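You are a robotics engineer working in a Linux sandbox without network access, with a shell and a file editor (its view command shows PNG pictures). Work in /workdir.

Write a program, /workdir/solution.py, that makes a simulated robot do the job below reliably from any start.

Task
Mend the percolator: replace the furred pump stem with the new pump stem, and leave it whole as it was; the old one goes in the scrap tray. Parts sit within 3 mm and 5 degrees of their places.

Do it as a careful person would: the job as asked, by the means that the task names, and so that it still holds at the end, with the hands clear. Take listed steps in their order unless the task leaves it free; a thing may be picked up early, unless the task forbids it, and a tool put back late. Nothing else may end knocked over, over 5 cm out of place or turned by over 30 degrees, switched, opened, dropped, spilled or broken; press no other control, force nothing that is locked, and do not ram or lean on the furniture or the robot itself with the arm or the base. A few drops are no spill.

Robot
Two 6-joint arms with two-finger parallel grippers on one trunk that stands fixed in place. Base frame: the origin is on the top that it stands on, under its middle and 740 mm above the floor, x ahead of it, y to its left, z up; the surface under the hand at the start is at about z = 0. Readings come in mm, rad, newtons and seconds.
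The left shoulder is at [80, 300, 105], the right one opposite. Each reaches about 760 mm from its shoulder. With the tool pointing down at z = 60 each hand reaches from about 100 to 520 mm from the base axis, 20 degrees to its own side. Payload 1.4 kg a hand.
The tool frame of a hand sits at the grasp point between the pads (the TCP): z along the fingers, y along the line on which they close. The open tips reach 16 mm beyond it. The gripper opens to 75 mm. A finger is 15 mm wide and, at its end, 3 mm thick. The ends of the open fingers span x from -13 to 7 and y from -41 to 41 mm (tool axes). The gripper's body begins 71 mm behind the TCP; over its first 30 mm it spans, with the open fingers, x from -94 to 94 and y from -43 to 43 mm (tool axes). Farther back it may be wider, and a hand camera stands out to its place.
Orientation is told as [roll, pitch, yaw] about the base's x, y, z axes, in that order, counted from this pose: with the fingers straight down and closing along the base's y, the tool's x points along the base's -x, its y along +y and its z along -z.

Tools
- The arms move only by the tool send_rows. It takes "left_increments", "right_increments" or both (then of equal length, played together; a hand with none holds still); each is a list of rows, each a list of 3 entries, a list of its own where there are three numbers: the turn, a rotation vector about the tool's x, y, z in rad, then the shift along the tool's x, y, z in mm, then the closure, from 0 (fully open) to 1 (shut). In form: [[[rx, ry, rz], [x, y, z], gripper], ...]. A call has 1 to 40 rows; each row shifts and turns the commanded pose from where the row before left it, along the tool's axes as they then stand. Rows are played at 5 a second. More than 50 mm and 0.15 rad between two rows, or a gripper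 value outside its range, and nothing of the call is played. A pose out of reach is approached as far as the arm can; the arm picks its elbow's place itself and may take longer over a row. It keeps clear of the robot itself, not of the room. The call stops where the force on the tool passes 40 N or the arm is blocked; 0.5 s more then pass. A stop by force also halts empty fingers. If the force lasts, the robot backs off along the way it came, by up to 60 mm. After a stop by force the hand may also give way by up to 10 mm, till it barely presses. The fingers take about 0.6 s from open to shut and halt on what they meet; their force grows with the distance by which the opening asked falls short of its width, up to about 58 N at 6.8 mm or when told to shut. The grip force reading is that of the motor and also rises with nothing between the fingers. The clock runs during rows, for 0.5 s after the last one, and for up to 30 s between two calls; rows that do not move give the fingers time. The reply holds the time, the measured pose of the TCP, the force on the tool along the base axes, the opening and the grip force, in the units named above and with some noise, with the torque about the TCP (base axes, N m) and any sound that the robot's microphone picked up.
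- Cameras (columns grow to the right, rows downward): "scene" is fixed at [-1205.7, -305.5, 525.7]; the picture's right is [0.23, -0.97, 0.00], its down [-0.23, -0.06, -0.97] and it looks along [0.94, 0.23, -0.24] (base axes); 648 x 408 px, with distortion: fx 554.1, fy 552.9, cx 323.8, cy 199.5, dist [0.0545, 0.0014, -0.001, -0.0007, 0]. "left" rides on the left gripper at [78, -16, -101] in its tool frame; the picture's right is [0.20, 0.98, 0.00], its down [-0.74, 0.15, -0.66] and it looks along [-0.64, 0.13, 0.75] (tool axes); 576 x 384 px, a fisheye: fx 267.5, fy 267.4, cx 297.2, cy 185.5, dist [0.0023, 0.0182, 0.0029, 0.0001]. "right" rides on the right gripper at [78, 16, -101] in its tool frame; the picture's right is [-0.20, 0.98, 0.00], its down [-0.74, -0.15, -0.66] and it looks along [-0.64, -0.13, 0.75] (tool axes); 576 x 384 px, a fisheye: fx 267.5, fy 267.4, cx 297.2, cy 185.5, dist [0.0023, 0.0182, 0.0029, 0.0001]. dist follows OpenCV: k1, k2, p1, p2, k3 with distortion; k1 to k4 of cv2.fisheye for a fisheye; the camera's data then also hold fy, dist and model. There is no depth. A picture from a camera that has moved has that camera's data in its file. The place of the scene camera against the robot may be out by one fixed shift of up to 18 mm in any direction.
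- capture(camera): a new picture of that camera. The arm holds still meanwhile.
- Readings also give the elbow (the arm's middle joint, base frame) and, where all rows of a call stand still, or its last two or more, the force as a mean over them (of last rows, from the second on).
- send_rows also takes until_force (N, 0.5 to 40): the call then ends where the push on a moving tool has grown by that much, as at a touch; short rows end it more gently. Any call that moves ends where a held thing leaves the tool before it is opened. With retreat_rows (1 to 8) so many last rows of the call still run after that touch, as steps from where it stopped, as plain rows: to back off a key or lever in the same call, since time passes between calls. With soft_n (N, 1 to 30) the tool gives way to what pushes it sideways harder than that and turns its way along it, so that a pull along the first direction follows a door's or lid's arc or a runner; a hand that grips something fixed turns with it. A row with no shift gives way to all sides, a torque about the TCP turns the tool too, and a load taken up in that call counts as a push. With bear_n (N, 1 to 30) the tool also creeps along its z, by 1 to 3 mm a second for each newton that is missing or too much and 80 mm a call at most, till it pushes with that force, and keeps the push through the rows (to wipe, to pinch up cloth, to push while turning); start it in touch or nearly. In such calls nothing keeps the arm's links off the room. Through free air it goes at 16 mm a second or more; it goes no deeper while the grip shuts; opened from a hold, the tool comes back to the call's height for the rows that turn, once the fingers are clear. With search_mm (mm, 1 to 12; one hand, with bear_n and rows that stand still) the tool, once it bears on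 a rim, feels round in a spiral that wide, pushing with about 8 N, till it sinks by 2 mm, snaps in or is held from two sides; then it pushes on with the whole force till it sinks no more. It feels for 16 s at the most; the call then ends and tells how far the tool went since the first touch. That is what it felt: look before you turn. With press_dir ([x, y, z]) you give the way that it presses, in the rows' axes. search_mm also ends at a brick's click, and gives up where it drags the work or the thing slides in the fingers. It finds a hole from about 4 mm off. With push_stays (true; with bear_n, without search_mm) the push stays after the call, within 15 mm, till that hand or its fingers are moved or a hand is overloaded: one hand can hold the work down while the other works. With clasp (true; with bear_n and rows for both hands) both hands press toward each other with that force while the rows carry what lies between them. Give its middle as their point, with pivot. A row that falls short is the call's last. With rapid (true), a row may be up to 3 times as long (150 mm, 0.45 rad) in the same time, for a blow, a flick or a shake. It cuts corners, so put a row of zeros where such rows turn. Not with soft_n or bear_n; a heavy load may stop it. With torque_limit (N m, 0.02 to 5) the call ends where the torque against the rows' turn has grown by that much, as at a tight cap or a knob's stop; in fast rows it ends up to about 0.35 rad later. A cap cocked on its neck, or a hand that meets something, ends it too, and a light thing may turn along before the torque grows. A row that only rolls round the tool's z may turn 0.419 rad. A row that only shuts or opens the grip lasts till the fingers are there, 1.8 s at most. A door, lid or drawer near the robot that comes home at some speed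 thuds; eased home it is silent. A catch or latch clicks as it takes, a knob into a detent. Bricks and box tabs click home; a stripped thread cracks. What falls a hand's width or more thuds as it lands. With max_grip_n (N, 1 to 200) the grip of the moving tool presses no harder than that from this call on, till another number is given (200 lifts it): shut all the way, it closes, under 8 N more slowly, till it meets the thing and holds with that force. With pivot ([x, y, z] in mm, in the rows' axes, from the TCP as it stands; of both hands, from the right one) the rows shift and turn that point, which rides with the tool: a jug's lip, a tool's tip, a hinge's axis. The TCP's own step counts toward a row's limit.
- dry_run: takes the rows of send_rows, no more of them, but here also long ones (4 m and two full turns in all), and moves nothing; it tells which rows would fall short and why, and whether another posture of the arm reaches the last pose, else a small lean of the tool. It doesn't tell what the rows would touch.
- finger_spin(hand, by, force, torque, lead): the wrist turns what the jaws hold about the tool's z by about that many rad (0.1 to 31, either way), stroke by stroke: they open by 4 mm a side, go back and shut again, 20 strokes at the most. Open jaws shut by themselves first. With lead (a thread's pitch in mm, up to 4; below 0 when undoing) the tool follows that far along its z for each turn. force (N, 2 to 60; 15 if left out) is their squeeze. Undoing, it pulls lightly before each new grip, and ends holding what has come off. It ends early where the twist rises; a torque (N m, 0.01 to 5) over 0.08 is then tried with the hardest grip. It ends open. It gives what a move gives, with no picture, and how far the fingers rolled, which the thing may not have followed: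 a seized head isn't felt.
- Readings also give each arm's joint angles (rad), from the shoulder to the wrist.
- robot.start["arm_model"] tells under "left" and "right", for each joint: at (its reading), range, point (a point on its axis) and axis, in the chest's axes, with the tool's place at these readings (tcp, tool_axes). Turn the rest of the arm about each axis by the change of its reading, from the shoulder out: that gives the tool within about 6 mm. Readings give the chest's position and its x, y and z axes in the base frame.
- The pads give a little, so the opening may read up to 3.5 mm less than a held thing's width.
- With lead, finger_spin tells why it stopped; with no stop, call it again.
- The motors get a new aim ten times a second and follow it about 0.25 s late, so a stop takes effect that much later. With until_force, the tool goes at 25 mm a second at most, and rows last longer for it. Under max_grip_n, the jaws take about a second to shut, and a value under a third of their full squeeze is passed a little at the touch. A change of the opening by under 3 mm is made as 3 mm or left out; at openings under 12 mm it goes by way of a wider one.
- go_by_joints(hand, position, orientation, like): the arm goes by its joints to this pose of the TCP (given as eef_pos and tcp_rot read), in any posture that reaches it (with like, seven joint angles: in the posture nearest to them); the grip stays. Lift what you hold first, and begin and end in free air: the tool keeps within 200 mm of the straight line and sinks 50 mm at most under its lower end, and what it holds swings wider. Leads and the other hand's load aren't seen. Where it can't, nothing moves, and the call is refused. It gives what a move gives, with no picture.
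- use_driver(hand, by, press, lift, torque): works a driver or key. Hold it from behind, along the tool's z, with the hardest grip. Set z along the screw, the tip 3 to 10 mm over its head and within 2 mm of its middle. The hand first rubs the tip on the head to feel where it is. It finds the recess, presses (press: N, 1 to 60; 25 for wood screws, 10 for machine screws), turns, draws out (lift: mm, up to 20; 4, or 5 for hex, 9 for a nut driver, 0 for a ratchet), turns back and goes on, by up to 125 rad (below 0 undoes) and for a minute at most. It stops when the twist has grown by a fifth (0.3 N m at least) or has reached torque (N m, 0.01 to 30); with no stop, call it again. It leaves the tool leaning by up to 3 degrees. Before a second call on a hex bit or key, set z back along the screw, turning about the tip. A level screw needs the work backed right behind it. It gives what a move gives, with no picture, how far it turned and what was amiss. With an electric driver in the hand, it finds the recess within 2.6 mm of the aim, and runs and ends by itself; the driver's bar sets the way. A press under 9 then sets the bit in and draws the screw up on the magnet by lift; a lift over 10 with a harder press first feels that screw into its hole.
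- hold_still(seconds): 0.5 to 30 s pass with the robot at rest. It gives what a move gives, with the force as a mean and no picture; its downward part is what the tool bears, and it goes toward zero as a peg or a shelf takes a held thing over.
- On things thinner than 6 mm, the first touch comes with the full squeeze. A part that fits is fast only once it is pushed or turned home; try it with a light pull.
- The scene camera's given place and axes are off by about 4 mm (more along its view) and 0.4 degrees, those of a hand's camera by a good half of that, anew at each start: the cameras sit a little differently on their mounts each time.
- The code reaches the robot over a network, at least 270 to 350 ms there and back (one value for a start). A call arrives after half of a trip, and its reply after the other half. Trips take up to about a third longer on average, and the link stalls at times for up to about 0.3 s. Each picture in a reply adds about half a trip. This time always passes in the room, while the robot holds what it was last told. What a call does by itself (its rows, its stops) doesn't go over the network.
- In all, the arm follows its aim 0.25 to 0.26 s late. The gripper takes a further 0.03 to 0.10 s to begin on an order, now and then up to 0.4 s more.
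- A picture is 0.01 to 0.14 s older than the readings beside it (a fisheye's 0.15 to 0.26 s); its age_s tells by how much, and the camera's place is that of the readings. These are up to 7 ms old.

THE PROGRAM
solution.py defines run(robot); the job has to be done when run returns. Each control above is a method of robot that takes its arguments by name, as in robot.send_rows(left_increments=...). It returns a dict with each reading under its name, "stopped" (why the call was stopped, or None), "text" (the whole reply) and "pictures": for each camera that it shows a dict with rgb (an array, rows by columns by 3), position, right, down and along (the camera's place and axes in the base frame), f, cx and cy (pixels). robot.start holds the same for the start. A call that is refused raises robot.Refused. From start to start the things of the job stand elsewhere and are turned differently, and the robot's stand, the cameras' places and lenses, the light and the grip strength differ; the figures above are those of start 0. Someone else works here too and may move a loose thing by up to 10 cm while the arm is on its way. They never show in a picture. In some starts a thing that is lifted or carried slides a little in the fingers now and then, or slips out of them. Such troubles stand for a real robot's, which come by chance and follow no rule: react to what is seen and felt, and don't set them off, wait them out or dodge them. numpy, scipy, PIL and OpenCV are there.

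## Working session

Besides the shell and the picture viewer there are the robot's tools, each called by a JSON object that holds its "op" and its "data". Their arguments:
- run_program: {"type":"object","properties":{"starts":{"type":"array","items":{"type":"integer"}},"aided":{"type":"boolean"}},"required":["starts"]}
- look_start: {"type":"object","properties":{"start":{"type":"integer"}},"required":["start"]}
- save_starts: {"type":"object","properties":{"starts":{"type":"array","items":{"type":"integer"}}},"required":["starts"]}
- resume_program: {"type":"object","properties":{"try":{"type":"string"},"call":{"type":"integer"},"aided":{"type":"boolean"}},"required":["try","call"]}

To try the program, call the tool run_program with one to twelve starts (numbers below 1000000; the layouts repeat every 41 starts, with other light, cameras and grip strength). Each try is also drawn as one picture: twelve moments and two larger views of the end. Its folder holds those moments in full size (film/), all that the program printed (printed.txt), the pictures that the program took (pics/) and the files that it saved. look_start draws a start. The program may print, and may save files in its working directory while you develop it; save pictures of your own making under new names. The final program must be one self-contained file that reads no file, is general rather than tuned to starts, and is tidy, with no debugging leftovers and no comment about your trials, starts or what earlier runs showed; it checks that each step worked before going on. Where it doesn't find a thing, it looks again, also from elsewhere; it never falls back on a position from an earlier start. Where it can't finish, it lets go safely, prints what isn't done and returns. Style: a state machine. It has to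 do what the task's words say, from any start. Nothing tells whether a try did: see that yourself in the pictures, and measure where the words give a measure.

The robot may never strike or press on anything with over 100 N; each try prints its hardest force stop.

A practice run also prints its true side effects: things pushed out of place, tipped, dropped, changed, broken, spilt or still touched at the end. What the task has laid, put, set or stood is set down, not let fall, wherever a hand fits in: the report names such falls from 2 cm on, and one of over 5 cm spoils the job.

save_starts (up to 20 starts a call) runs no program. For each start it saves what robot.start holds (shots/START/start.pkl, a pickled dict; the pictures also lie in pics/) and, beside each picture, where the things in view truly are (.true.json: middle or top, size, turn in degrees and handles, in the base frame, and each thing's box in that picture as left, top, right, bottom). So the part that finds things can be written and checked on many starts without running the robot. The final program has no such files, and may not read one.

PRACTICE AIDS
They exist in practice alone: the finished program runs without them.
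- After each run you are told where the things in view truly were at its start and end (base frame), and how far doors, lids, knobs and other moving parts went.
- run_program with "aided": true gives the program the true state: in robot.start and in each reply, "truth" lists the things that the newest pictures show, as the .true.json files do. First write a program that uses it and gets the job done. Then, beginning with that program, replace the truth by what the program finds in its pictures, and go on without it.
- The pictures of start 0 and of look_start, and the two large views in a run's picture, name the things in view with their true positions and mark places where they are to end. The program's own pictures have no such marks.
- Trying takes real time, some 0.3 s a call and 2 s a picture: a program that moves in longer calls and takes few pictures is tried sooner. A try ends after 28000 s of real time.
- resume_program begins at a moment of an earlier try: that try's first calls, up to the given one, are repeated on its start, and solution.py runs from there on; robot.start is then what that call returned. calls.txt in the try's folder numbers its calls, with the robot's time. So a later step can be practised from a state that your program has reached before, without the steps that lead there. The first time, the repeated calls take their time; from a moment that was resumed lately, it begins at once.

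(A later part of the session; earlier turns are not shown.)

```bash
cd /workdir && cat src/40_room.py src/45_search.py src/50_bench.py
```

```text
def surface_points(profile, spacing=6.0):
    """Points on the surface that a line of (radius, height) corners sweeps round the z axis."""
    points = []
    for a, b in zip(profile, profile[1:]):
        for r, z in np.linspace(a, b, int(np.hypot(b[0] - a[0], b[1] - a[1]) / spacing) + 2):
            angles = np.linspace(0, 2 * np.pi, int(2 * np.pi * r / spacing) + 1, endpoint=False)
            points.append(np.stack([r * np.cos(angles), r * np.sin(angles), np.full(len(angles), z)], axis=1))
    return np.concatenate(points)


def arm_balls(arm, q, width):
    """Middles (for each row of joint angles) and radii of balls that cover an arm, the fingers first."""
    p, R, joints, _ = arm.chain.frames(q)
    fingers = [FINGER_BALLS * [1, side, 1, 1] + [0, side * width / 2, 0, 0] for side in (-1, 1)]
    hand = np.concatenate(fingers + [HAND_BALLS])
    shares = np.linspace(0, 1, 7)[:, None]
    links = [joints[:, j, None] + shares * (joints[:, j + 1] - joints[:, j])[:, None] for j in (1, 2)]
    middles = np.concatenate([p[:, None] + hand[:, :3] @ R.transpose(0, 2, 1), joints[:, 4:5], *links], axis=1)
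    return middles + arm.chain.shift, np.concatenate([hand[:, 3], np.full(15, 38.0)])


class Space:
    """Tells how freely an arm, and what it holds, passes between the things round it."""

    WIDE = 25.0  # mm of clearance that need no bettering

    def __init__(self, arm, width, other, other_pose, points, near=(), held=None):
        """points are obstacles; near are those that the fingers and the held thing may touch."""
        self.arm, self.width, self.held = arm, width, held
        self.far_tree = cKDTree(points)
        self.near_tree = cKDTree(near) if len(near) else None
        q = other.chain.solve([other_pose])[0]
        middles, self.other_radii = arm_balls(other, q + other.chain.slack(q), other.width)
        self.other_middles = middles[0]

    def margins(self, poses):
        """The clearance in mm and the room of the joints in rad at each pose."""
        chain = self.arm.chain
        q, room = chain.solve(poses)
        middles, radii = arm_balls(self.arm, q + chain.slack(q), self.width)
        body = np.arange(len(radii)) >= 2 * len(FINGER_BALLS)
        clear = self.gaps(self.far_tree, middles, radii)
        clear = np.minimum(clear, (middles[:, body, 2] - radii[body]).min(axis=1))
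        if self.near_tree is not None:
            clear = np.minimum(clear, self.gaps(self.near_tree, middles[:, body], radii[body]))
        camera = 2 * len(FINGER_BALLS) + len(HAND_BALLS) - 1
        own = np.linalg.norm(middles[:, camera, None] - middles[:, -14:], axis=2).min(axis=1) - radii[camera] - 38
        clear = np.minimum(clear, own + 6)
        if self.held is not None:
            points = np.array([pose.to_world(self.held) for pose in poses])
            clear = np.minimum(clear, self.gaps(self.far_tree, points, np.zeros(len(self.held))))
            middles = np.concatenate([middles, points[:, ::4]], axis=1)
            radii = np.concatenate([radii, np.full(len(self.held[::4]), 5.0)])
        apart = np.linalg.norm(middles[:, :, None] - self.other_middles, axis=3) - radii[:, None] - self.other_radii
        return np.minimum(clear, apart.min(axis=(1, 2)) - 8), room

    @staticmethod
    def gaps(tree, middles, radii):
        return (np.minimum(tree.query(middles, distance_upper_bound=80)[0], 80) - radii).min(axis=1)

    def ease(self, choices):
        """For each list of poses, the least clearance, lessened where a joint is near its end."""
        clear, room = self.margins([pose for poses in choices for pose in poses])
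        ease = np.minimum(np.minimum(clear, self.WIDE), np.where(room > 0.03, room * 150, -50))
        return np.array([part.min() for part in np.split(ease, np.cumsum([len(c) for c in choices])[:-1])])

    def arc(self, a, b):
        """Poses from a to b, swinging round the arm's base."""
        base = self.arm.base
        angles = [self.arm.outward(a.p), self.arm.outward(b.p)]
        ends = [Pose(turn([0, 0, -angle]) @ (end.p - base), turn([0, 0, -angle]) @ end.R)
                for angle, end in zip(angles, (a, b))]
        way = length(ends[1].p - ends[0].p) + abs(angles[1] - angles[0]) * max(ends[0].p[0], ends[1].p[0])
        count = int(max(1, np.ceil(way / 22), np.ceil(a.angle_to(b) / 0.1)))
        return [Pose(base, turn([0, 0, angles[0] + share * (angles[1] - angles[0])])) * ends[0].towards(ends[1], share)
                for share in np.arange(1, count) / count] + [b]

    def detours(self, start, goal):
        """Corners of ways from start to goal."""
        yield [goal]
        lowest = max(start.p[2], goal.p[2])
        for z in [lowest] + [z for z in range(80, 380, 30) if z > lowest + 10]:
            tops = [Pose(at_height(end.p, z), end.R) for end in (start, goal)]
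            yield [*tops, goal]
            yield [Pose(at_height(start.p, z), goal.R if self.held is None else start.R), goal]
            for radius in (190, 250, 320, 400):
                moved = []
                for top in tops:
                    angle = self.arm.outward(top.p)
                    swing = bearing(-top.R[:, 0] * [1, 1, 0] + top.R[:, 2] * [1, 1, 0])
                    axes = pointing(angle, max(20, z / 8)) if self.held is None else turn([0, 0, angle - swing]) @ top.R
                    moved.append(Pose(at_height(self.arm.base + radius * heading(angle), z), axes))
                yield [*moved, goal]
                yield [tops[0], *moved, tops[1], goal]
                yield [tops[0].towards(start, 0.6), *moved, tops[1].towards(goal, 0.6), goal]

    def route(self, start, goal):
        """Poses along the shortest way that is clear, or else along the clearest."""
        def way_length(corners):
            return sum(length(b.p - a.p) + 40 * a.angle_to(b) for a, b in zip([start] + corners, corners))

        at_ends = np.minimum(self.margins([start, goal])[0], self.WIDE) - 2
        best, best_lack = None, np.inf
        for corners in sorted(self.detours(start, goal), key=way_length):
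            poses = [pose for a, b in zip([start] + corners, corners) for pose in self.arc(a, b)]
            clear, room = self.margins(poses)
            places = np.array([pose.p for pose in poses])
            from_ends = np.linalg.norm(places[:, None] - [start.p, goal.p], axis=2)
            wanted = np.minimum((at_ends + 0.15 * from_ends).min(axis=1), self.WIDE - 3)
            lack = np.max(wanted - clear)
            if room.min() > 0.02 and np.all(clear > np.minimum(wanted, 6)) and lack < best_lack:
                best, best_lack = poses, lack
                if lack <= 0:
                    break
        if best is None:
            raise Trouble(f"the {self.arm.side} arm has no clear way")
        return best


def box_points(pose, size, spacing=10.0):
    """Points on the top of a box that stands at pose."""
    x, y = np.meshgrid(span(size[0] / 2, spacing), span(size[1] / 2, spacing))
    return pose.to_world(np.stack([x.ravel(), y.ravel(), np.full(x.size, size[2])], axis=1))
class Chart:
    """A square grid on the table."""

    def __init__(self, centre, reach, cell):
        self.cell = cell
        x, y = np.meshgrid(centre[0] + span(reach, cell), centre[1] + span(reach, cell), indexing="ij")
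        self.points = np.stack([x, y, 0 * x], axis=-1)

    def stencil(self, reach):
        """Offsets of the cells round a cell."""
        return np.meshgrid(span(reach, self.cell), span(reach, self.cell), indexing="ij")

    def peaks(self, score, count, apart):
        """The places with the highest scores, at least so many mm apart."""
        score, places = score.copy(), []
        for _ in range(count):
            places.append(self.points[np.unravel_index(np.argmax(score), score.shape)])
            score[np.linalg.norm(self.points - places[-1], axis=-1) < apart] = -np.inf
        return places


def spread_over(values, stencil):
    """For each cell, the sum of the values round it, weighted by the stencil."""
    return cv2.filter2D(values.astype(np.float32), -1, stencil.astype(np.float32), borderType=cv2.BORDER_CONSTANT)


def ring_evidence(chart, picture, screens, radius, z):
    """For each cell, how much of a level ring round it shows as an edge, and how much is in view."""
    pixels = picture.project(chart.points + z * UP)
    xx, xy, yy, _ = np.moveaxis(sample(picture.slopes, pixels), -1, 0)
    u, v = np.gradient(pixels, axis=(0, 1))

    def product(a, b):
        return (a[..., 0] * b[..., 0] * xx + a[..., 1] * b[..., 1] * yy
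                + (a[..., 0] * b[..., 1] + a[..., 1] * b[..., 0]) * xy)

    uu, uv, vv = product(u, u), product(u, v), product(v, v)
    sharpness = np.abs(u[..., 0] * v[..., 1] - u[..., 1] * v[..., 0]) / chart.cell ** 2
    usable = in_view(chart.points + z * UP, picture, screens) * np.minimum(sharpness / 0.25, 1)
    strength = np.sqrt(xx + yy)
    weight = usable * strength / (strength + 4) / (uu + vv + 1e-6)
    x, y = chart.stencil(radius + 5)
    ring = np.exp(-0.5 * ((np.hypot(x, y) - radius) / 1.5) ** 2)
    ring, angle = ring / ring.sum(), 2 * np.arctan2(y, x)
    edge = spread_over(weight * (uu - vv), ring * np.cos(angle)) + spread_over(weight * 2 * uv, ring * np.sin(angle))
    return cv2.dilate(edge, np.ones((3, 3), np.uint8)), spread_over(usable, ring)


def best_views(shape, pose, pictures, screens, count):
    """The pictures that show most of a shape's edges, and from nearest."""
    worth = np.array([len(visible_edges(shape, pose, picture, screens)[0]) ** 2 / length(picture.camera.p - pose.p)
                      for picture in pictures])
    return [pictures[i] for i in np.argsort(-worth)[:count] if worth[i] > 0.4 * worth.max()]


def search_standing(shape, z, centre, reach, pictures, screens=(), taken=()):
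    """Seeks a shape that stands at height z within reach of centre and not at the places taken.

    Returns its pose and the share of its edges that the pictures show.
    """
    chart = Chart(centre, reach, 2.0)
    radius, height = shape.rings[0]
    edge, seen = np.sum([ring_evidence(chart, picture, screens, radius, z + height) for picture in pictures], axis=0)
    score = edge / (seen + 0.5)
    for place in taken:
        score[np.linalg.norm(chart.points - at_height(place, 0), axis=-1) < 20] = -1
    found = [(upright(at_height(centre, z)), 0.0, 0.0)]
    for place in chart.peaks(score, 6, 12):
        guess = upright(at_height(place, z))
        views = best_views(shape, guess, pictures, screens, 3)
        fits = [fit_standing(shape, guess, [picture], screens, height=2.6) for picture in views]
        if fits:
            worth = [likeness(shape, [pose], [picture], screens)[0] for (pose, _), picture in zip(fits, views)]
            found.append((upright(np.median([pose.p for pose, _ in fits], axis=0)),
                          np.mean([share for _, share in fits]), np.mean(worth)))
    return max(found, key=lambda fit: fit[1] * fit[2])[:2]


def find_handle(pot_pose, pictures, angles):
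    """The one of these bearings at which the pot's dark handle stands out, and how dark it is there."""
    directions = np.array([heading(angle) for angle in angles])
    points = pot_pose.p + HANDLE[:, :1] * directions[:, None] + HANDLE[:, 1:] * UP
    total, count = np.zeros((2, len(angles)))
    for picture in pictures:
        shown = in_view(points, picture, [(POT, pot_pose)])
        dark = np.clip((90 - sample(picture.tones, picture.project(points)).max(axis=-1)) / 25, 0, 1)
        total, count = total + np.sum(dark * shown, axis=1), count + shown.sum(axis=1)
    score = total / (count + len(HANDLE) / 2)
    top = score > 0.8 * score.max() - 1e-9
    best = angles[np.argmax(score)]
    off = wrap(angles - best)
    top &= np.abs(off) < 0.25
    return best + np.average(off[top], weights=score[top] + 1e-9), score.max()


def looks_red(points, picture):
    return sample(picture.hues, picture.project(points))[..., 0] > 0.55


def tray_shows(pose, picture, screens):
    """Whether the picture shows the middle of the tray's floor at this pose."""
    points = box_points(pose, (TRAY_SIZE[0] - 60, TRAY_SIZE[1] - 30, TRAY_FLOOR), 5.0)
    shown = in_view(points, picture, screens)
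    return shown.mean() > 0.5 and looks_red(points[shown], picture).mean() > 0.85


def find_tray(centre, reach, pictures, screens):
    """The pose of the red tray, and the share of it that looks red."""
    chart = Chart(centre, reach + TRAY_SIZE[0] / 2, 4.0)
    red, seen = np.zeros((2,) + chart.points.shape[:2])
    for picture in pictures:
        points = chart.points + TRAY_SIZE[2] / 2 * UP
        weight = in_view(points, picture, screens) * (400 / np.linalg.norm(points - picture.camera.p, axis=-1)) ** 3
        red, seen = red + weight * looks_red(points, picture), seen + weight
    votes = (2 * red - seen) / (seen + 0.02)
    x, y = chart.stencil(0.7 * TRAY_SIZE[0])
    found = []
    for angle in np.radians(np.arange(0, 180, 4)):
        along, across = x * np.cos(angle) + y * np.sin(angle), y * np.cos(angle) - x * np.sin(angle)
        outside = np.maximum(np.abs(along) - TRAY_SIZE[0] / 2, np.abs(across) - TRAY_SIZE[1] / 2)
        inside = outside < 0
        score = spread_over(votes, (inside - 1.0 * (outside < 25) * ~inside) / inside.sum())
        best = np.unravel_index(np.argmax(score), score.shape)
        found.append((score[best], Pose(chart.points[best], turn([0, 0, angle])), inside / inside.sum(), best))
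    _, pose, inside, best = max(found, key=lambda fit: fit[0])
    return pose, float(spread_over(votes > 0, inside)[best])


def bare_table(chart, pictures, screens):
    """Which cells show the bare table, or lie under one of the screens."""
    points = chart.points.reshape(-1, 3)
    hues, weights = [], []
    for picture in pictures:
        hues.append(sample(picture.hues, picture.project(points)))
        weights.append(in_view(points, picture, screens) * (400 / np.linalg.norm(points - picture.camera.p, axis=1)) ** 2)
    hues, weights = np.array(hues), np.array(weights)
    like_table = np.zeros(weights.shape, bool)
    for arm in {picture.arm for picture in pictures}:
        own = np.array([picture.arm is arm for picture in pictures])
        table_hue = np.median(hues[own][weights[own] > 1], axis=0)
        like_table[own] = np.linalg.norm(hues[own] - table_hue, axis=-1) < max(0.1, 0.55 * length(table_hue))
    bare = np.sum(like_table * weights, axis=0) > 0.35 * weights.sum(axis=0) + 0.02
    for shape, pose in screens:
        bare |= np.linalg.norm(points - at_height(pose.p, 0), axis=1) < shape.radius + 12
    return bare.reshape(chart.points.shape[:2])


def feature_cloud(pictures, features):
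    """Places of the features that are seen from well apart and lie in clusters."""
    view, track, rays = features
    origins = np.array([picture.camera.p for picture in pictures])[view]
    rays = (np.array([picture.camera.R for picture in pictures])[view] @ rays[:, :, None])[:, :, 0]
    points = triangulate(origins, rays, track)
    views = np.bincount(track)
    error = np.bincount(track, np.linalg.norm(unit(points[track] - origins) - rays, axis=1)) / views
    mean_ray = np.stack([np.bincount(track, rays[:, i]) / views for i in range(3)], axis=1)
    points = points[(error < 0.005) & (np.linalg.norm(mean_ray, axis=1) < np.cos(0.06))]
    return points[cKDTree(points).query_ball_point(points, 45, return_length=True) >= 3]
class Part:
    """A thing of the job, how the fingers take it, and where it was last seen.

    width: the fingers' opening on it; floor: how high over its base their tips come;
    pad: how far beyond the TCP its axis crosses the fingers; seat: how high over its host's base it belongs.
    """

    def __init__(self, name, shape, width=0.0, floor=0.0, pad=0.0, force=0.0, pitch=30.0, seat=0.0):
        self.name, self.shape, self.seat = name, shape, seat
        self.width, self.floor, self.pad, self.force, self.pitch = width, floor, pad, force, pitch
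        self.opening = width + 24
        self.surface = surface_points(shape.outline)
        self.host = None
        self.place = None
        self.shifts = 0  # how often it was moved only to have it handier
        self.astray = False  # on its host, but not in its seat

    @property
    def pose(self):
        return self.place if self.host is None else self.host.pose * upright(self.seat * UP)

    @property
    def hosts(self):
        return [] if self.host is None else [self.host, *self.host.hosts]

    @property
    def root(self):
        return [self, *self.hosts][-1]

    def grasp(self, base, yaw, pitch):
        """The tool's pose on this part where it stands at base."""
        axes = pointing(yaw, pitch)
        lowest = min((axes @ corner)[2] for corner in ([6, 0, 16], [-4, 0, 16]))
        return Pose(base - at_height(axes @ [-1, 0, self.pad], lowest - self.floor), axes)


class Bench:
    """What is known of the things on the table, and the room between them."""

    def __init__(self, arms):
        self.arms = arms
        self.pot = Part("pot", POT)
        self.lid = Part("lid", LID, width=28.8, floor=24, pad=7, force=40, pitch=25, seat=119)
        self.spreader = Part("spreader plate", SPREADER, width=19.8, floor=6, pad=12, force=25, seat=111)
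        self.basket = Part("basket", BASKET, width=12.6, floor=22, pad=8, force=30, seat=71)
        self.spring = Part("spring", SPRING, width=13.0, floor=2.5, pad=11, force=15, pitch=35, seat=55)
        self.old, self.new = (Part(name, STEM, width=6.0, floor=106, pad=4, force=35, seat=4)
                              for name in ("furred stem", "new stem"))
        self.parts = [self.pot, self.lid, self.spreader, self.basket, self.spring, self.old, self.new]
        self.lid.host = self.old.host = self.pot
        self.spreader.host = self.basket.host = self.spring.host = self.old
        self.assembly = [(self.spring, self.new), (self.new, self.pot), (self.basket, self.new),
                         (self.spreader, self.new), (self.lid, self.pot)]
        self.handle_bearing = 0.0
        self.tray = None
        self.fixtures = np.concatenate([surface_points(POLE, 10.0)] + [
            box_points(upright(arm.base - [20, 0, 0]), BASE_PLATE) for arm in arms])
        self.chart = Chart([200, 0], 750, 8.0)
        self.free_radius = None

    def other(self, arm):
        return self.arms[self.arms[0] is arm]

    def with_riders(self, part):
        return [other for other in self.parts if other is part or part in other.hosts]

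    def known(self, without=()):
        return [part for part in self.parts if part not in without and part.root.place is not None]

    def screens(self, without=()):
        return [(part.shape, part.pose) for part in self.known(without)]

    def top(self, part, without=()):
        """The height of a part with all that sits on it."""
        return max(rider.pose.p[2] + rider.shape.height for rider in self.with_riders(part) if rider not in without)

    def in_tray(self, part):
        return part.host is None and np.all(np.abs(self.tray.to_local(part.pose.p)[:2]) < np.array(TRAY_SIZE[:2]) / 2 - 25)

    def waiting(self):
        """The parts that have yet to go into their seats, each with its host."""
        return [(part, host) for part, host in self.assembly if part.host is not host or part.astray]

    def undone(self):
        lines = [f"the {part.name} isn't seated on the {host.name}" for part, host in self.waiting()]
        return lines + ["the furred stem isn't in the scrap tray"] * (not self.in_tray(self.old))

    def bar_points(self, line):
        """Points round the pot's handle or spout."""
        middles = self.pot.pose.p + line[:, :1] * heading(self.handle_bearing) + line[:, 1:] * UP
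        return (middles[:, None] + 7.5 * np.vstack([np.eye(3), -np.eye(3)])).reshape(-1, 3)

    def points(self, parts, handle=True):
        clouds = [np.zeros((0, 3))] + [part.pose.to_world(part.surface) for part in parts]
        if self.pot in parts:
            clouds += [self.bar_points(SPOUT)] + [self.bar_points(HANDLE)] * handle
        return np.concatenate(clouds)

    def obstacles(self, without=(), handle=True):
        clouds = [self.fixtures, self.points(self.known(without), handle)]
        return np.concatenate(clouds + ([box_points(self.tray, TRAY_SIZE)] if self.tray else []))

    def space(self, arm, width=75.0, near=(), gone=(), held=None, other_pose=None):
        """The room for an arm, whose fingers may touch the parts near; the parts gone are out of the way."""
        other = self.other(arm)
        near = [part for part in near if part not in gone]
        return Space(arm, width, other, other_pose or other.aim, self.obstacles([*near, *gone]), self.points(near), held)

    def map_table(self, pictures, cloud):
        """Notes where the table is bare. Where it isn't, all is taken to be as tall as the feature points near by."""
        bare = bare_table(self.chart, pictures, self.screens())
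        bare |= ~ndimage.binary_opening(~bare, np.ones((3, 3)))
        self.free_radius = ndimage.distance_transform_edt(bare) * self.chart.cell
        known = self.obstacles()
        cloud = cloud[(cloud[:, 2] > 12) & (cloud[:, 2] < 300) & (cKDTree(known).query(cloud)[0] > 25)]
        cells = self.chart.points[::2, ::2][~bare[::2, ::2]]
        clouds = [self.fixtures, cloud]
        for cell in cells[cKDTree(known[:, :2]).query(cells[:, :2])[0] > 35]:
            apart = np.linalg.norm(cloud[:, :2] - cell[:2], axis=1)
            if np.sum(apart < 130) >= 4:
                top = np.percentile(cloud[apart < 220, 2], 95) + 45
                clouds.append(cell + np.arange(top, 0, -22)[:, None] * UP)
        self.fixtures = np.concatenate(clouds)

    def free_spots(self, part, arm):
        """Places on the table in easy reach of the arm, where the part is in the way of nothing."""
        spots = np.array([arm.spot(angle, radius, 0) for angle in range(-60, 91, 8) for radius in (275, 310, 345, 380)])
        cells = np.round((spots - self.chart.points[0, 0]) / self.chart.cell).astype(int)
        room = self.free_radius[cells[:, 0], cells[:, 1]] - 10
        lanes = [other.pose.p + back * unit(arm.base - other.pose.p)
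                 for other in self.known([part]) if other.host is None for back in range(0, 171, 10)]
        room = np.minimum(room, cKDTree(np.array(lanes)[:, :2]).query(spots[:, :2])[0] - 35)
        room = np.minimum(room, cKDTree(self.obstacles(self.with_riders(part))[:, :2]).query(spots[:, :2])[0] - 15)
        return spots[room > part.shape.radius + 20]

    def block(self, spot):
        """Notes that something unseen is in the way at a spot on the table."""
        self.fixtures = np.concatenate([self.fixtures, surface_points([(20, 0), (20, 20)], 10.0) + spot])


def view_poses(space, point, near_pitch, screens):
    """Poses above all things from which the camera of the space's arm shows the point, the best first."""
    arm, poses, costs = space.arm, [], []
    for pitch, z, swing, ahead in itertools.product(range(0, 61, 10), (185, 215, 245), (0, -30, 30, -60, 60), (18, 11, 25)):
        yaw = arm.outward(point) + np.radians(swing)
        eye = pointing(yaw, pitch) @ arm.mount.p
        rise = z + eye[2] - point[2]
        if z > point[2] + 50:
            away = rise * np.tan(np.radians(pitch + ahead))
            poses.append(Pose(at_height(point - away * heading(yaw) - eye, z), pointing(yaw, pitch)))
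            costs.append(0.04 * np.hypot(away, rise) + 0.1 * abs(swing) + 0.1 * abs(pitch - near_pitch)
                         + 1.5 * abs(ahead - 18) + 0.3 * max(point[2] + 75 - z, 0))
    ease = space.ease([[pose] for pose in poses])
    around = point + 25 * np.array([heading(angle) for angle in np.arange(6) * np.pi / 3])
    for i in np.argsort(costs - ease):
        eye = (poses[i] * arm.mount).p
        if ease[i] > 8 and all(shape.hides(at.to_local(around), at.to_local(eye)).sum() < 2 for shape, at in screens):
            yield poses[i]
```

```bash
cd /workdir && cat src/55_plan.py
```

```text
class Move:
    """An arm's errand: a part goes onto a host, or to a spot on the table or in the tray.

    The hand keeps its pitch; the swings turn it from straight outward where it takes and gives the part.
    """

    def __init__(self, arm, part, pitch, take_swing, give_swing=0.0, host=None, spot=None):
        self.arm, self.part, self.host, self.spot = arm, part, host, spot
        self.pitch, self.take_swing, self.give_swing = pitch, take_swing, give_swing
        self.brace = None  # where the other hand holds the pot meanwhile

    def grasp(self, base):
        return self.part.grasp(base, self.arm.outward(base) + self.take_swing, self.pitch)


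class Planner:
    """Chooses the next move, and how to make it with the most room."""

    PITCHES = np.arange(10, 71, 5)
    SWINGS = np.radians([0, -15, 15, -30, 30, -45, 45, -60, 60])
    LEAST_EASE = 6.0
    HANDY = 12.0

    def __init__(self, bench):
        self.bench = bench

    def lift(self, part, base, host):
        """How far a part at base has to rise to be clear of its host."""
        bench = self.bench
        if host is None:
            return 35.0
        return max(bench.top(host.root, bench.with_riders(part)) + 12 - base[2], 35.0)

    def ways(self, arm, part, base, host):
        """For each pitch, the merit of the best swing of a hand on the part at base, and that swing."""
        bench = self.bench
        near = [] if host is None else bench.with_riders(host.root)
        space = bench.space(arm, part.opening, near, bench.with_riders(part), other_pose=bench.other(arm).rest)
        lift = self.lift(part, base, host) * UP
        grasps = [part.grasp(base, arm.outward(base) + swing, pitch) for pitch in self.PITCHES for swing in self.SWINGS]
        ease = space.ease([[grasp, grasp.shifted(lift / 2), grasp.shifted(1.1 * lift + 10 * UP)] for grasp in grasps])
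        ease = ease.reshape(len(self.PITCHES), -1)
        usable = (ease > self.LEAST_EASE) & (self.PITCHES[:, None] <= (70 if host is None else 50))
        merit = np.where(usable, ease - 8 * np.abs(self.SWINGS), -np.inf)
        return merit.max(axis=1) - 0.15 * np.abs(self.PITCHES - part.pitch), self.SWINGS[merit.argmax(axis=1)]

    def direct(self, part, host=None, spot=None):
        """The best move of a part onto its host or to a spot, or None."""
        base = spot if host is None else host.pose.p + part.seat * UP
        moves = []
        for arm in self.bench.arms:
            (take, take_swing), (give, give_swing) = (self.ways(arm, part, part.pose.p, part.host),
                                                      self.ways(arm, part, base, host))
            i = np.argmax(take + give)
            moves.append((take[i] + give[i], Move(arm, part, self.PITCHES[i], take_swing[i], give_swing[i], host, spot)))
        merit, move = max(moves, key=lambda entry: entry[0])
        return move if merit > -np.inf else None

    def handiness(self, arm, part, spots):
        """How easily the arm works on the part at each of these spots."""
        bench = self.bench
        holds = [(part, 0), (part, 40)] + [(bench.spring, 55), (bench.spring, 170)] * (part.shape is STEM)
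        space = bench.space(arm, 75.0, gone=bench.with_riders(part), other_pose=bench.other(arm).rest)
        return space.ease([[held.grasp(spot + z * UP, arm.outward(spot), held.pitch) for held, z in holds]
                           for spot in spots])

    def to_table(self, part, user, wish, carriers, taken=None):
        """The best move of a part to a spot near wish that is handy for the arm user, or None.

        taken is the move that the part is already held for.
        """
        bench, moves = self.bench, []
        spots = bench.free_spots(part, user)
        if not len(spots):
            return None
        handiness = self.handiness(user, part, spots)
        worth = handiness - 20 * (handiness < self.HANDY) - 0.04 * np.linalg.norm(spots - wish, axis=1)
        for arm in carriers:
            if taken is None:
                take, swings = self.ways(arm, part, part.pose.p, part.host)
            else:
                take, swings = np.where(self.PITCHES == taken.pitch, 0, -np.inf), 0 * self.PITCHES
            space = bench.space(arm, part.opening, gone=bench.with_riders(part), other_pose=bench.other(arm).rest)
            for i in np.argsort(-take)[:min(5, np.isfinite(take).sum())]:
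                grasps = [part.grasp(spot, arm.outward(spot), self.PITCHES[i]) for spot in spots]
                ease = space.ease([[grasp, grasp.shifted(50 * UP)] for grasp in grasps])
                merit = np.where(ease > self.LEAST_EASE, take[i] + ease + worth, -np.inf)
                moves.append((merit.max(), Move(arm, part, self.PITCHES[i], swings[i], spot=spots[merit.argmax()])))
        merit, move = max(moves, key=lambda entry: entry[0], default=(-np.inf, None))
        return move if merit > -np.inf else None

    def worker(self):
        """The arm that best reaches into the pot."""
        bench = self.bench
        base = bench.pot.pose.p + bench.old.seat * UP
        return max(bench.arms, key=lambda arm: self.ways(arm, bench.old, base, bench.pot)[0].max()
                   - 8 * np.dot(heading(bench.handle_bearing), unit(arm.base - base)))

    def aside(self, part, users, carriers=None, taken=None):
        """A move that puts a part on the table: stems towards the tray, the rest out of the way."""
        for user in users:
            wish = at_height(self.bench.tray.p, 0) if part.shape is STEM else user.spot(-40, 280, 0)
            move = self.to_table(part, user, wish, carriers or self.bench.arms, taken)
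            if move is not None:
                return move
        raise Trouble(f"there is no way to put the {part.name} aside")

    def again(self, move):
        """The move anew with its part in the hand: onto the host if that can still be reached, else aside."""
        merits, swings = self.ways(move.arm, move.part, move.host.pose.p + move.part.seat * UP, move.host)
        same = self.PITCHES == move.pitch
        if merits[same] == -np.inf:
            return self.aside(move.part, [move.arm], [move.arm], move)
        move.give_swing = swings[same][0]
        return move

    def opening(self, users):
        """A move that takes the lid off, and leaves the other hand room on the handle."""
        bench = self.bench
        for arm in users:
            try:
                move = self.aside(bench.lid, users, [arm])
                move.brace = self.handle_grasp(bench.other(arm), move.grasp(bench.lid.pose.p))
                return move
            except Trouble:
                continue
        raise Trouble("there is no room for one hand on the lid and one on the handle")

    def next_move(self):
        """The next move of the job, or None when it is done."""
        bench = self.bench
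        worker = self.worker()
        users = [worker, bench.other(worker)]
        waiting = bench.waiting()
        if waiting and bench.lid.host is bench.pot:
            return self.opening(users)
        if bench.old.host is bench.pot:
            return self.aside(next(part for part in (bench.spreader, bench.basket, bench.old) if part.host), users)
        for part, host in waiting:
            if part is bench.spring:
                for stem in (part.root, host.root):
                    if stem.shape is STEM and stem.shifts < 1 and self.handiness(worker, stem, [stem.pose.p]) < self.HANDY:
                        stem.shifts += 1
                        return self.aside(stem, users)
            return self.direct(part, host) or self.aside(part if part.root is bench.pot else part.root, users)
        if not bench.in_tray(bench.old):
            users.sort(key=lambda arm: length(arm.base - bench.tray.p))
            return self.direct(bench.old, spot=at_height(bench.tray.p, TRAY_FLOOR)) or self.aside(bench.old, users)
        return None

    def handle_grasp(self, arm, other_pose):
        """The arm's best pose on the pot's handle, while the other arm is at other_pose."""
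        bench = self.bench
        other = bench.other(arm)
        space = Space(arm, HANDLE_OPENING, other, other_pose, bench.obstacles(handle=False), bench.bar_points(HANDLE))
        grasps, costs = [], []
        for z, pitch, swing in itertools.product((75, 90), range(20, 71, 10), range(-90, 91, 15)):
            axes = pointing(bench.handle_bearing + np.pi + np.radians(swing), pitch)
            grasps.append(Pose(bench.pot.pose.p + 97.5 * heading(bench.handle_bearing) + z * UP - 5 * axes[:, 2], axes))
            costs.append(0.08 * abs(swing) + 0.05 * abs(pitch - 50))
        ease = space.ease([[grasp, grasp.shifted(-45 * grasp.R[:, 2])] for grasp in grasps])
        if ease.max() < 3:
            raise Trouble("there is no room for a hand on the pot's handle")
        return grasps[np.argmax(np.where(ease >= 3, ease - costs, -np.inf))]
```

```bash
cd /workdir && cat src/60_job.py
```

```text
FOUND = 0.5  # the share of a shape's edges that has to fit a picture
NUDGES = [(0, 0), (-2.2, 0), (2.2, 0), (0, 0), (0, 2.2), (0, -2.2), (-4.4, 0), (4.4, 0)]  # mm outward, sideways


class Job:
    """The state machine: each state is a method that returns the next state."""

    MOST_TROUBLES = 14

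    def __init__(self, robot):
        self.robot = robot
        self.arms = [Arm(robot, side) for side in ("left", "right")]
        self.bench = Bench(self.arms)
        self.planner = Planner(self.bench)
        self.pictures, self.clutter = [], []
        self.move = None
        self.grip = None  # the held part's pose in the tool frame
        self.holder = None  # the arm that is at the pot's handle
        self.target = None  # where the held part's base is to end
        self.nudges = 0
        self.troubles = 0

    def run(self, state):
        while state is not None:
            try:
                state = state()
            except (Trouble, self.robot.Refused) as trouble:
                print(f"{state.__name__}: {trouble}")
                self.troubles += 1
                if isinstance(trouble, Slipped):
                    self.lose_part()
                if state == self.give_up:
                    break
                state = self.recover if self.troubles <= self.MOST_TROUBLES + 3 else self.give_up
        undone = self.bench.undone()
        print("Not done: " + "; ".join(undone) if undone else "The percolator is mended.")

    # Moving about

    def carries(self, arm):
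        return self.grip is not None and arm is self.move.arm

    def space(self, arm, other_pose=None):
        """The room for an arm and what it holds."""
        if self.grip is not None:
            self.move.part.place = self.move.arm.pose * self.grip
        if not self.carries(arm):
            return self.bench.space(arm, max(arm.width, 75 * (1 - arm.closure)), other_pose=other_pose)
        part = self.move.part
        held = self.grip.to_world(surface_points(part.shape.outline, 12.0))
        return self.bench.space(arm, arm.width, gone=self.bench.with_riders(part), held=held, other_pose=other_pose)

    def travel(self, arm, goal):
        """Takes an arm, and what it holds, to goal on a clear way."""
        arm.move(*self.space(arm).route(arm.aim, goal), step=30)
        if length(arm.pose.p - goal.p) > 15:
            arm.aim = arm.pose
            raise Trouble(f"the {arm.side} arm didn't get through")
        arm.lag = arm.lag + 0.5 * (arm.aim.p - arm.pose.p)

    def park(self, arm):
        if arm is not self.holder and length(arm.aim.p - arm.rest.p) > 20:
            self.travel(arm, arm.rest)

    def holding_at(self, base):
        """The tool's pose that has the held part upright at base."""
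        move = self.move
        axes = pointing(move.arm.outward(base) + move.give_swing, move.pitch)
        axes = turn_between((axes @ self.grip.R)[:, 2], UP) @ axes
        return Pose(base - axes @ self.grip.p, axes)

    def hover(self):
        """How far over its grasp the hand is clear of the part's stack."""
        part = self.move.part
        return max(self.bench.top(part.root) + 12 - part.pose.p[2] - part.floor, 30)

    def let_go_of_pot(self):
        arm, self.holder = self.holder, None
        arm.grip(HANDLE_OPENING)
        arm.move(self.move.brace.shifted(-45 * self.move.brace.R[:, 2]), step=12)
        self.park(arm)

    # Looking

    def look(self, arm):
        picture = arm.look()
        if self.grip is not None:
            self.move.part.place = self.move.arm.pose * self.grip
        return picture

    def views(self, arm, point, pitch, sought=()):
        """Pictures of the parts sought at a point from one place after another, by this arm and then by the other."""
        for looker in (arm, self.bench.other(arm)):
            if looker is self.holder:
                continue
            self.park(self.bench.other(looker))
            if not self.carries(looker):
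                looker.closure = 0.0
            held = self.bench.with_riders(self.move.part) if self.carries(looker) else []
            used = []
            for pose in view_poses(self.space(looker), point, pitch, self.bench.screens([*sought, *held])):
                if len(used) < 3 and all(length(pose.p - place) > 70 for place in used):
                    used.append(pose.p)
                    self.travel(looker, pose)
                    yield self.look(looker)

    def look_across(self, arm, pose, sideways):
        """Two pictures from either side of a pose and a little behind it; they tell how far off a thing is."""
        level = unit(pose.R[:, 2] * [1, 1, 0])
        space, pictures = self.space(arm), []
        for side in np.array([-1, 1]) * (1 if np.cross(level, pose.p - arm.aim.p)[2] > 0 else -1):
            choices = [pose.shifted(side * share * sideways * np.cross(UP, level) - back * level)
                       for share in (1, 0.7, 0.4, 0) for back in (35, 15, -5)]
            ease = np.minimum(space.ease([[choice] for choice in choices]), 8)
            self.travel(arm, choices[np.argmax(ease)])
            pictures.append(self.look(arm))
        return pictures

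    def mark_of(self, part):
        """What shows best where a part is: the lid on a closed pot, else the lowest part of its stack."""
        bench = self.bench
        return bench.lid if part.root is bench.pot and bench.lid.host is bench.pot else part.root

    def follow(self, part, pictures, reach=130):
        """Seeks a part's stack round its last place and notes where it is. Tells whether it was found."""
        bench, root, mark = self.bench, part.root, self.mark_of(part)
        rise = 0 if mark is root else mark.seat
        floor = TRAY_FLOOR * bench.in_tray(root)
        taken = [other.pose.p for other in bench.known([root]) if other.host is None]
        pose, share = search_standing(mark.shape, floor + rise, root.place.p, reach, pictures,
                                      bench.screens(bench.with_riders(root)), taken)
        moved = length(pose.p[:2] - root.place.p[:2]) > 15
        if share < FOUND + 0.1 * moved:
            return False
        root.place = upright(pose.p - rise * UP)
        if moved and root is bench.pot:
            self.follow_handle(pictures, 60)
        return True

    def follow_handle(self, pictures, degrees):
        bench = self.bench
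        found, dark = find_handle(bench.pot.place, pictures, bench.handle_bearing + np.radians(span(degrees, 1)))
        if dark > 0.5:
            bench.handle_bearing = found

    def find(self, arm, part):
        """Looks for a part's stack until a picture shows it. Returns that picture."""
        mark = self.mark_of(part)
        for picture in self.views(arm, mark.pose.p + mark.shape.rings[0, 1] * UP, part.pitch, self.bench.with_riders(part.root)):
            if self.follow(part, [picture]):
                return picture
        raise Trouble(f"the {part.name} isn't to be seen")

    def find_tray(self, arm):
        """Sees that the tray is in its place, or else where it is now. Tells whether it was in its place."""
        bench, pictures = self.bench, []
        for picture in self.views(arm, bench.tray.p, 30):
            if tray_shows(bench.tray, picture, bench.screens()):
                return True
            pictures.append(picture)
            pose, red = find_tray(bench.tray.p, 130, pictures, bench.screens())
            if len(pictures) > 1 and red > 0.8:
                bench.tray = pose
                return False
        raise Trouble("the tray isn't to be seen")

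    def measure(self, part, pictures):
        """Fits a part that is about where it was thought to be; a thin one gets its height from its host."""
        screens = self.bench.screens([part])
        lean = 0.02 if len(pictures) > 1 else 0.003
        if part.host is not None and part.shape.radius < 40:
            guess = self.measure(part.host, pictures) * upright(part.seat * UP)
            if part.shape is SPRING:
                return guess
            pose, share = fit_standing(part.shape, guess, pictures, screens, 3, 0, lean)
            return pose if share > FOUND else guess
        pose, share = fit_standing(part.shape, part.pose, pictures, screens, lean=lean)
        if share < FOUND:
            raise Moved(f"the {part.name} isn't where it was")
        if part.host is None:
            part.place = upright(pose.p)
        return pose

    def check_grip(self, picture):
        """Notes how the held part sits in the fingers."""
        arm, part = self.move.arm, self.move.part
        if arm.width < part.width - 4:
            raise Slipped(f"the {part.name} isn't in the hand")
        if part.shape is not SPRING:
            pose, share = fit_held(part.shape, picture.tool * self.grip, picture, picture.tool.to_world([0, 0, part.pad]))
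            if share > FOUND:
                self.grip = picture.tool.inverse() * pose
        part.place = picture.tool * self.grip

    def lose_part(self):
        move = self.move
        move.part.place = upright(at_height((move.arm.pose * self.grip).p, 0))
        self.grip = None

    # States

    def survey(self):
        """Each arm looks round from above, which also shows how its joints differ from their readings."""
        for arm in self.arms:
            arm.move(Pose(at_height(arm.pose.p - [25, 0, 0], 165), pointing(0, 15)), arm.posed(*SURVEY_VIEWS[0]))
            pictures = []
            for _ in range(2):
                for view in SURVEY_VIEWS:
                    arm.move(arm.posed(*np.add(view, (8, 0, 15, 5, 0, 0) if len(pictures) >= len(SURVEY_VIEWS) else 0)), step=35)
                    pictures.append(arm.look())
                features = track_features(pictures)
                arm.mount, error = calibrate(arm.chain, arm.read_mount, pictures, features)
                if error < 0.9:
                    break
            for picture in pictures:
                arm.locate(picture)
            self.pictures += pictures
            self.clutter.append(feature_cloud(pictures, features))
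            arm.aim = arm.pose
            arm.move(*[arm.posed(angle, 220, 220, 22) for angle in (20, -10, -35)], arm.rest, step=35)
        return self.locate

    def locate(self):
        """Finds the pot, the new stem and the tray in the pictures so far."""
        bench, pictures, middle = self.bench, self.pictures, np.array([250.0, 0, 0])
        pose, share = search_standing(LID, bench.lid.seat, middle, 450, pictures)
        if share < FOUND:
            return self.look_round
        bench.pot.place = upright(at_height(pose.p, 0))
        bench.handle_bearing, dark = find_handle(bench.pot.place, pictures, np.radians(np.arange(0, 360, 2)))
        screens = bench.screens([bench.new])
        pose, share = search_standing(STEM, 0, middle, 450, pictures, screens, [bench.pot.place.p])
        tray, red = find_tray(middle, 450, pictures, screens)
        if share < FOUND or dark < 0.4 or red < 0.7:
            return self.look_round
        bench.new.place, bench.tray = upright(at_height(pose.p, 0)), tray
        bench.map_table(pictures, np.concatenate(self.clutter))
        return self.choose

    def look_round(self):
        """Takes more pictures, from other places than before."""
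        self.troubles += 4
        if self.troubles > self.MOST_TROUBLES:
            raise Trouble("the pot, the new stem or the tray isn't to be seen")
        self.pictures = self.pictures if self.troubles <= 4 else []
        for arm in self.arms:
            angles = np.arange(-25, 90, 25) + self.troubles
            for angle in angles:
                arm.move(arm.posed(angle, 160 + 4 * self.troubles, 200, 12 + self.troubles / 2), step=35)
                self.pictures.append(arm.look())
            arm.move(*[arm.posed(angle, 200, 215, 20) for angle in angles[::-1]], arm.rest, step=35)
        return self.locate

    def choose(self):
        self.move = self.planner.next_move() if self.troubles <= self.MOST_TROUBLES else None
        if self.move is None:
            return self.finish
        return self.approach if self.move.brace is None else self.reach_handle

    def reach_handle(self):
        """The other hand goes to the pot's handle, since the lid is a push fit."""
        bench, move = self.bench, self.move
        arm, before = bench.other(move.arm), bench.pot.place.p
        picture = self.find(arm, bench.lid)
        if length(bench.pot.place.p - before) > 15:
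            return self.choose
        self.follow_handle([picture], 16)
        move.brace = self.planner.handle_grasp(arm, move.grasp(bench.lid.pose.p))
        self.park(move.arm)
        arm.closure = 1 - HANDLE_OPENING / 75
        self.travel(arm, move.brace.shifted(-45 * move.brace.R[:, 2]))
        self.holder = arm
        return self.take_handle

    def take_handle(self):
        bench, move, arm = self.bench, self.move, self.holder
        before = bench.pot.place.p
        self.find(move.arm, bench.lid)
        if length(bench.pot.place.p - before) > 18:
            raise Moved("the pot isn't where it was")
        if arm.feel(move.brace, 6, 8) > 10:
            raise Trouble("the hand met something at the handle")
        arm.settle(1.5)
        arm.grip(0, 30)
        if not 10 < arm.width < 26:
            raise Trouble("the hand missed the handle")
        return self.grasp

    def approach(self):
        """Sees that the part is still in its place."""
        part = self.move.part
        before = part.pose.p
        self.find(self.move.arm, part)
        return self.choose if length(part.pose.p - before) > 25 else self.grasp

    def grasp(self):
        move = self.move
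        arm, part = move.arm, move.part
        self.park(self.bench.other(arm))
        arm.closure = 0.0
        over = move.grasp(part.pose.p).shifted(self.hover() * UP)
        if part.shape is SPRING:
            pose = self.measure(part, self.look_across(arm, over.shifted(10 * UP), 50))
        else:
            self.travel(arm, over)
            pose = self.measure(part, [arm.look()])
        grasp = move.grasp(pose.p)
        arm.closure = 1 - part.opening / 75
        arm.move(grasp.shifted(self.hover() * UP))
        arm.settle(1.5)
        if arm.feel(grasp, 5, 6) > 3:
            raise Trouble(f"the hand met something at the {part.name}")
        arm.settle(0.8)
        arm.grip(0, part.force)
        if abs(arm.width - part.width) > 3:
            raise Trouble(f"the fingers closed to {arm.width:.0f} mm on the {part.name}")
        self.grip = arm.pose.inverse() * upright(pose.p)
        self.grip.p[1] = 0
        return self.lift

    def lift(self):
        bench, arm, part = self.bench, self.move.arm, self.move.part
        start, rise = arm.aim, self.planner.lift(part, part.pose.p, part.host)
        if arm.feel(start.shifted(rise * UP), 25 if part is bench.lid else 8, 6) > 5:
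            arm.feel(start, 5, 4)
            self.grip = None
            raise Trouble(f"the {part.name} doesn't come off")
        part.host, part.astray = None, False
        self.check_grip(arm.look())
        if self.holder is not None:
            self.let_go_of_pot()
        self.nudges = 0
        return self.set_down if self.move.host is None else self.align

    def set_down(self):
        bench, move = self.bench, self.move
        arm = move.arm
        if move.spot[2] > 0 and not self.find_tray(arm):
            move.spot = at_height(bench.tray.p, TRAY_FLOOR)
        self.park(bench.other(arm))
        self.travel(arm, self.holding_at(move.spot + 45 * UP))
        self.check_grip(arm.look())
        arm.move(self.holding_at(move.spot + 14 * UP), step=12)
        if not 0 < arm.feel(self.holding_at(move.spot - 14 * UP), 4, 3, slack=22) < 22:
            bench.block(move.spot)
            raise Trouble(f"the {move.part.name} didn't meet the table")
        return self.release

    def align(self):
        """Holds the part over its host, and measures both in the same pictures."""
        bench, move = self.bench, self.move
        arm, part, host = move.arm, move.part, move.host
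        top = bench.top(host.root)
        self.park(bench.other(arm))
        over = self.holding_at(at_height(host.pose.p, top + (15 if part.shape is STEM else 27)))
        pictures = self.look_across(arm, over, part.shape.radius + 43)
        self.check_grip(pictures[-1])
        try:
            pose = self.measure(host, pictures)
        except Moved:
            return self.find_host
        if host.shape is STEM:
            self.target = pose.to_world(STEM.height * UP) + (part.seat - STEM.height) * UP
        else:
            self.target = at_height(pose.to_world(POT.height * UP), pose.p[2] + part.seat)
        return self.seat

    def find_host(self):
        """The host has been moved: looks for it, and plans the rest of the move anew."""
        move = self.move
        self.troubles += 1
        if self.troubles > self.MOST_TROUBLES:
            raise Trouble(f"the {move.host.name} can't be made out")
        self.find(self.bench.other(move.arm), move.host)
        self.move = self.planner.again(move)
        return self.set_down if self.move.host is None else self.align

    def seat(self):
        """Lowers the part by feel; where it is blocked, it is lifted for another try."""
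        bench, move = self.bench, self.move
        arm, part = move.arm, move.part
        yaw = arm.outward(self.target) + move.give_swing
        target = self.target + turn([0, 0, yaw]) @ [*NUDGES[self.nudges], 0]
        clear = bench.top(move.host.root) - move.host.pose.p[2] - part.seat + 14
        entry = 12 if part.shape is STEM else clear - 9
        arm.move(self.holding_at(target + clear * UP), step=10)
        arm.settle(1.0)
        arm.heard = ""
        if not arm.feel(self.holding_at(target + entry * UP), 5, 8 if part.shape is STEM else 4):
            arm.settle(0.5)
            arm.feel(self.holding_at(target - 8 * UP), 3, 2, slack=12)
        short = (arm.pose * self.grip).p[2] - target[2]
        if part is bench.lid and (short < 7 or "snap" in arm.heard):
            return self.press_lid
        if abs(short) < 5.5:
            return self.release
        self.nudges += 1
        arm.move(arm.aim.shifted((clear - short) * UP), step=6)
        if self.nudges == len(NUDGES):
            raise Trouble(f"the {part.name} doesn't go on")
        return self.align

    def press_lid(self):
        """Pushes the lid till it is heard to snap home."""
        arm = self.move.arm
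        touch = arm.pose
        for force in (22, 34):
            if "snap" not in arm.heard:
                arm.feel(touch.shifted(-0.8 * force * UP), force, 2, slack=30)
        self.move.part.astray = "snap" not in arm.heard
        self.troubles += 3 * self.move.part.astray
        arm.move(arm.pose.shifted(1.5 * UP), step=8)
        return self.release

    def release(self):
        move = self.move
        arm, part = move.arm, move.part
        part.place, part.host = upright((arm.pose * self.grip).p), move.host
        self.grip = None
        arm.grip(part.opening)
        arm.move(arm.aim.shifted(self.hover() * UP), step=10)
        return self.check

    def check(self):
        """Sees that the part is where it was put."""
        arm, part = self.move.arm, self.move.part
        picture = self.find(arm, part)
        if part.host is not None and part.shape is not SPRING:
            pose, share = fit_standing(part.shape, part.pose, [picture], self.bench.screens([part]), 4, 4, 0.05)
            if share < 0.3 or length(pose.p - part.pose.p) > 8:
                part.astray = True
                raise Trouble(f"the {part.name} isn't in its seat")
        return self.choose

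    def recover(self):
        """Gets the hands clear; a part that is still held is put aside."""
        move = self.move
        if move is None:
            return self.choose if self.bench.tray else self.locate
        arm = move.arm
        if self.grip is None and arm.closure > 1 - move.part.opening / 75:
            arm.grip(move.part.opening)
        if self.holder is not None:
            self.let_go_of_pot()
        if self.grip is None:
            if arm.aim.p[2] < 170:
                arm.feel(Pose(at_height(arm.aim.p, 175), arm.aim.R), 10, 10)
            return self.choose
        self.move = self.planner.aside(move.part, [arm], [arm], move)
        return self.set_down

    def give_up(self):
        """Lowers what is held till it rests, lets go and lifts the hands."""
        for arm in self.arms:
            if self.carries(arm):
                arm.feel(arm.pose.shifted(-((arm.pose * self.grip).p[2] + 10) * UP), 4, 5)
            if self.carries(arm) or arm is self.holder:
                arm.grip(arm.width + 24)
            if arm.pose.p[2] < 170:
                arm.feel(Pose(at_height(arm.pose.p, 175), arm.aim.R), 10, 10)
        return None

    def finish(self):
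        for arm in self.arms:
            self.park(arm)
        return None


def run(robot):
    job = Job(robot)
    job.run(job.survey)
```

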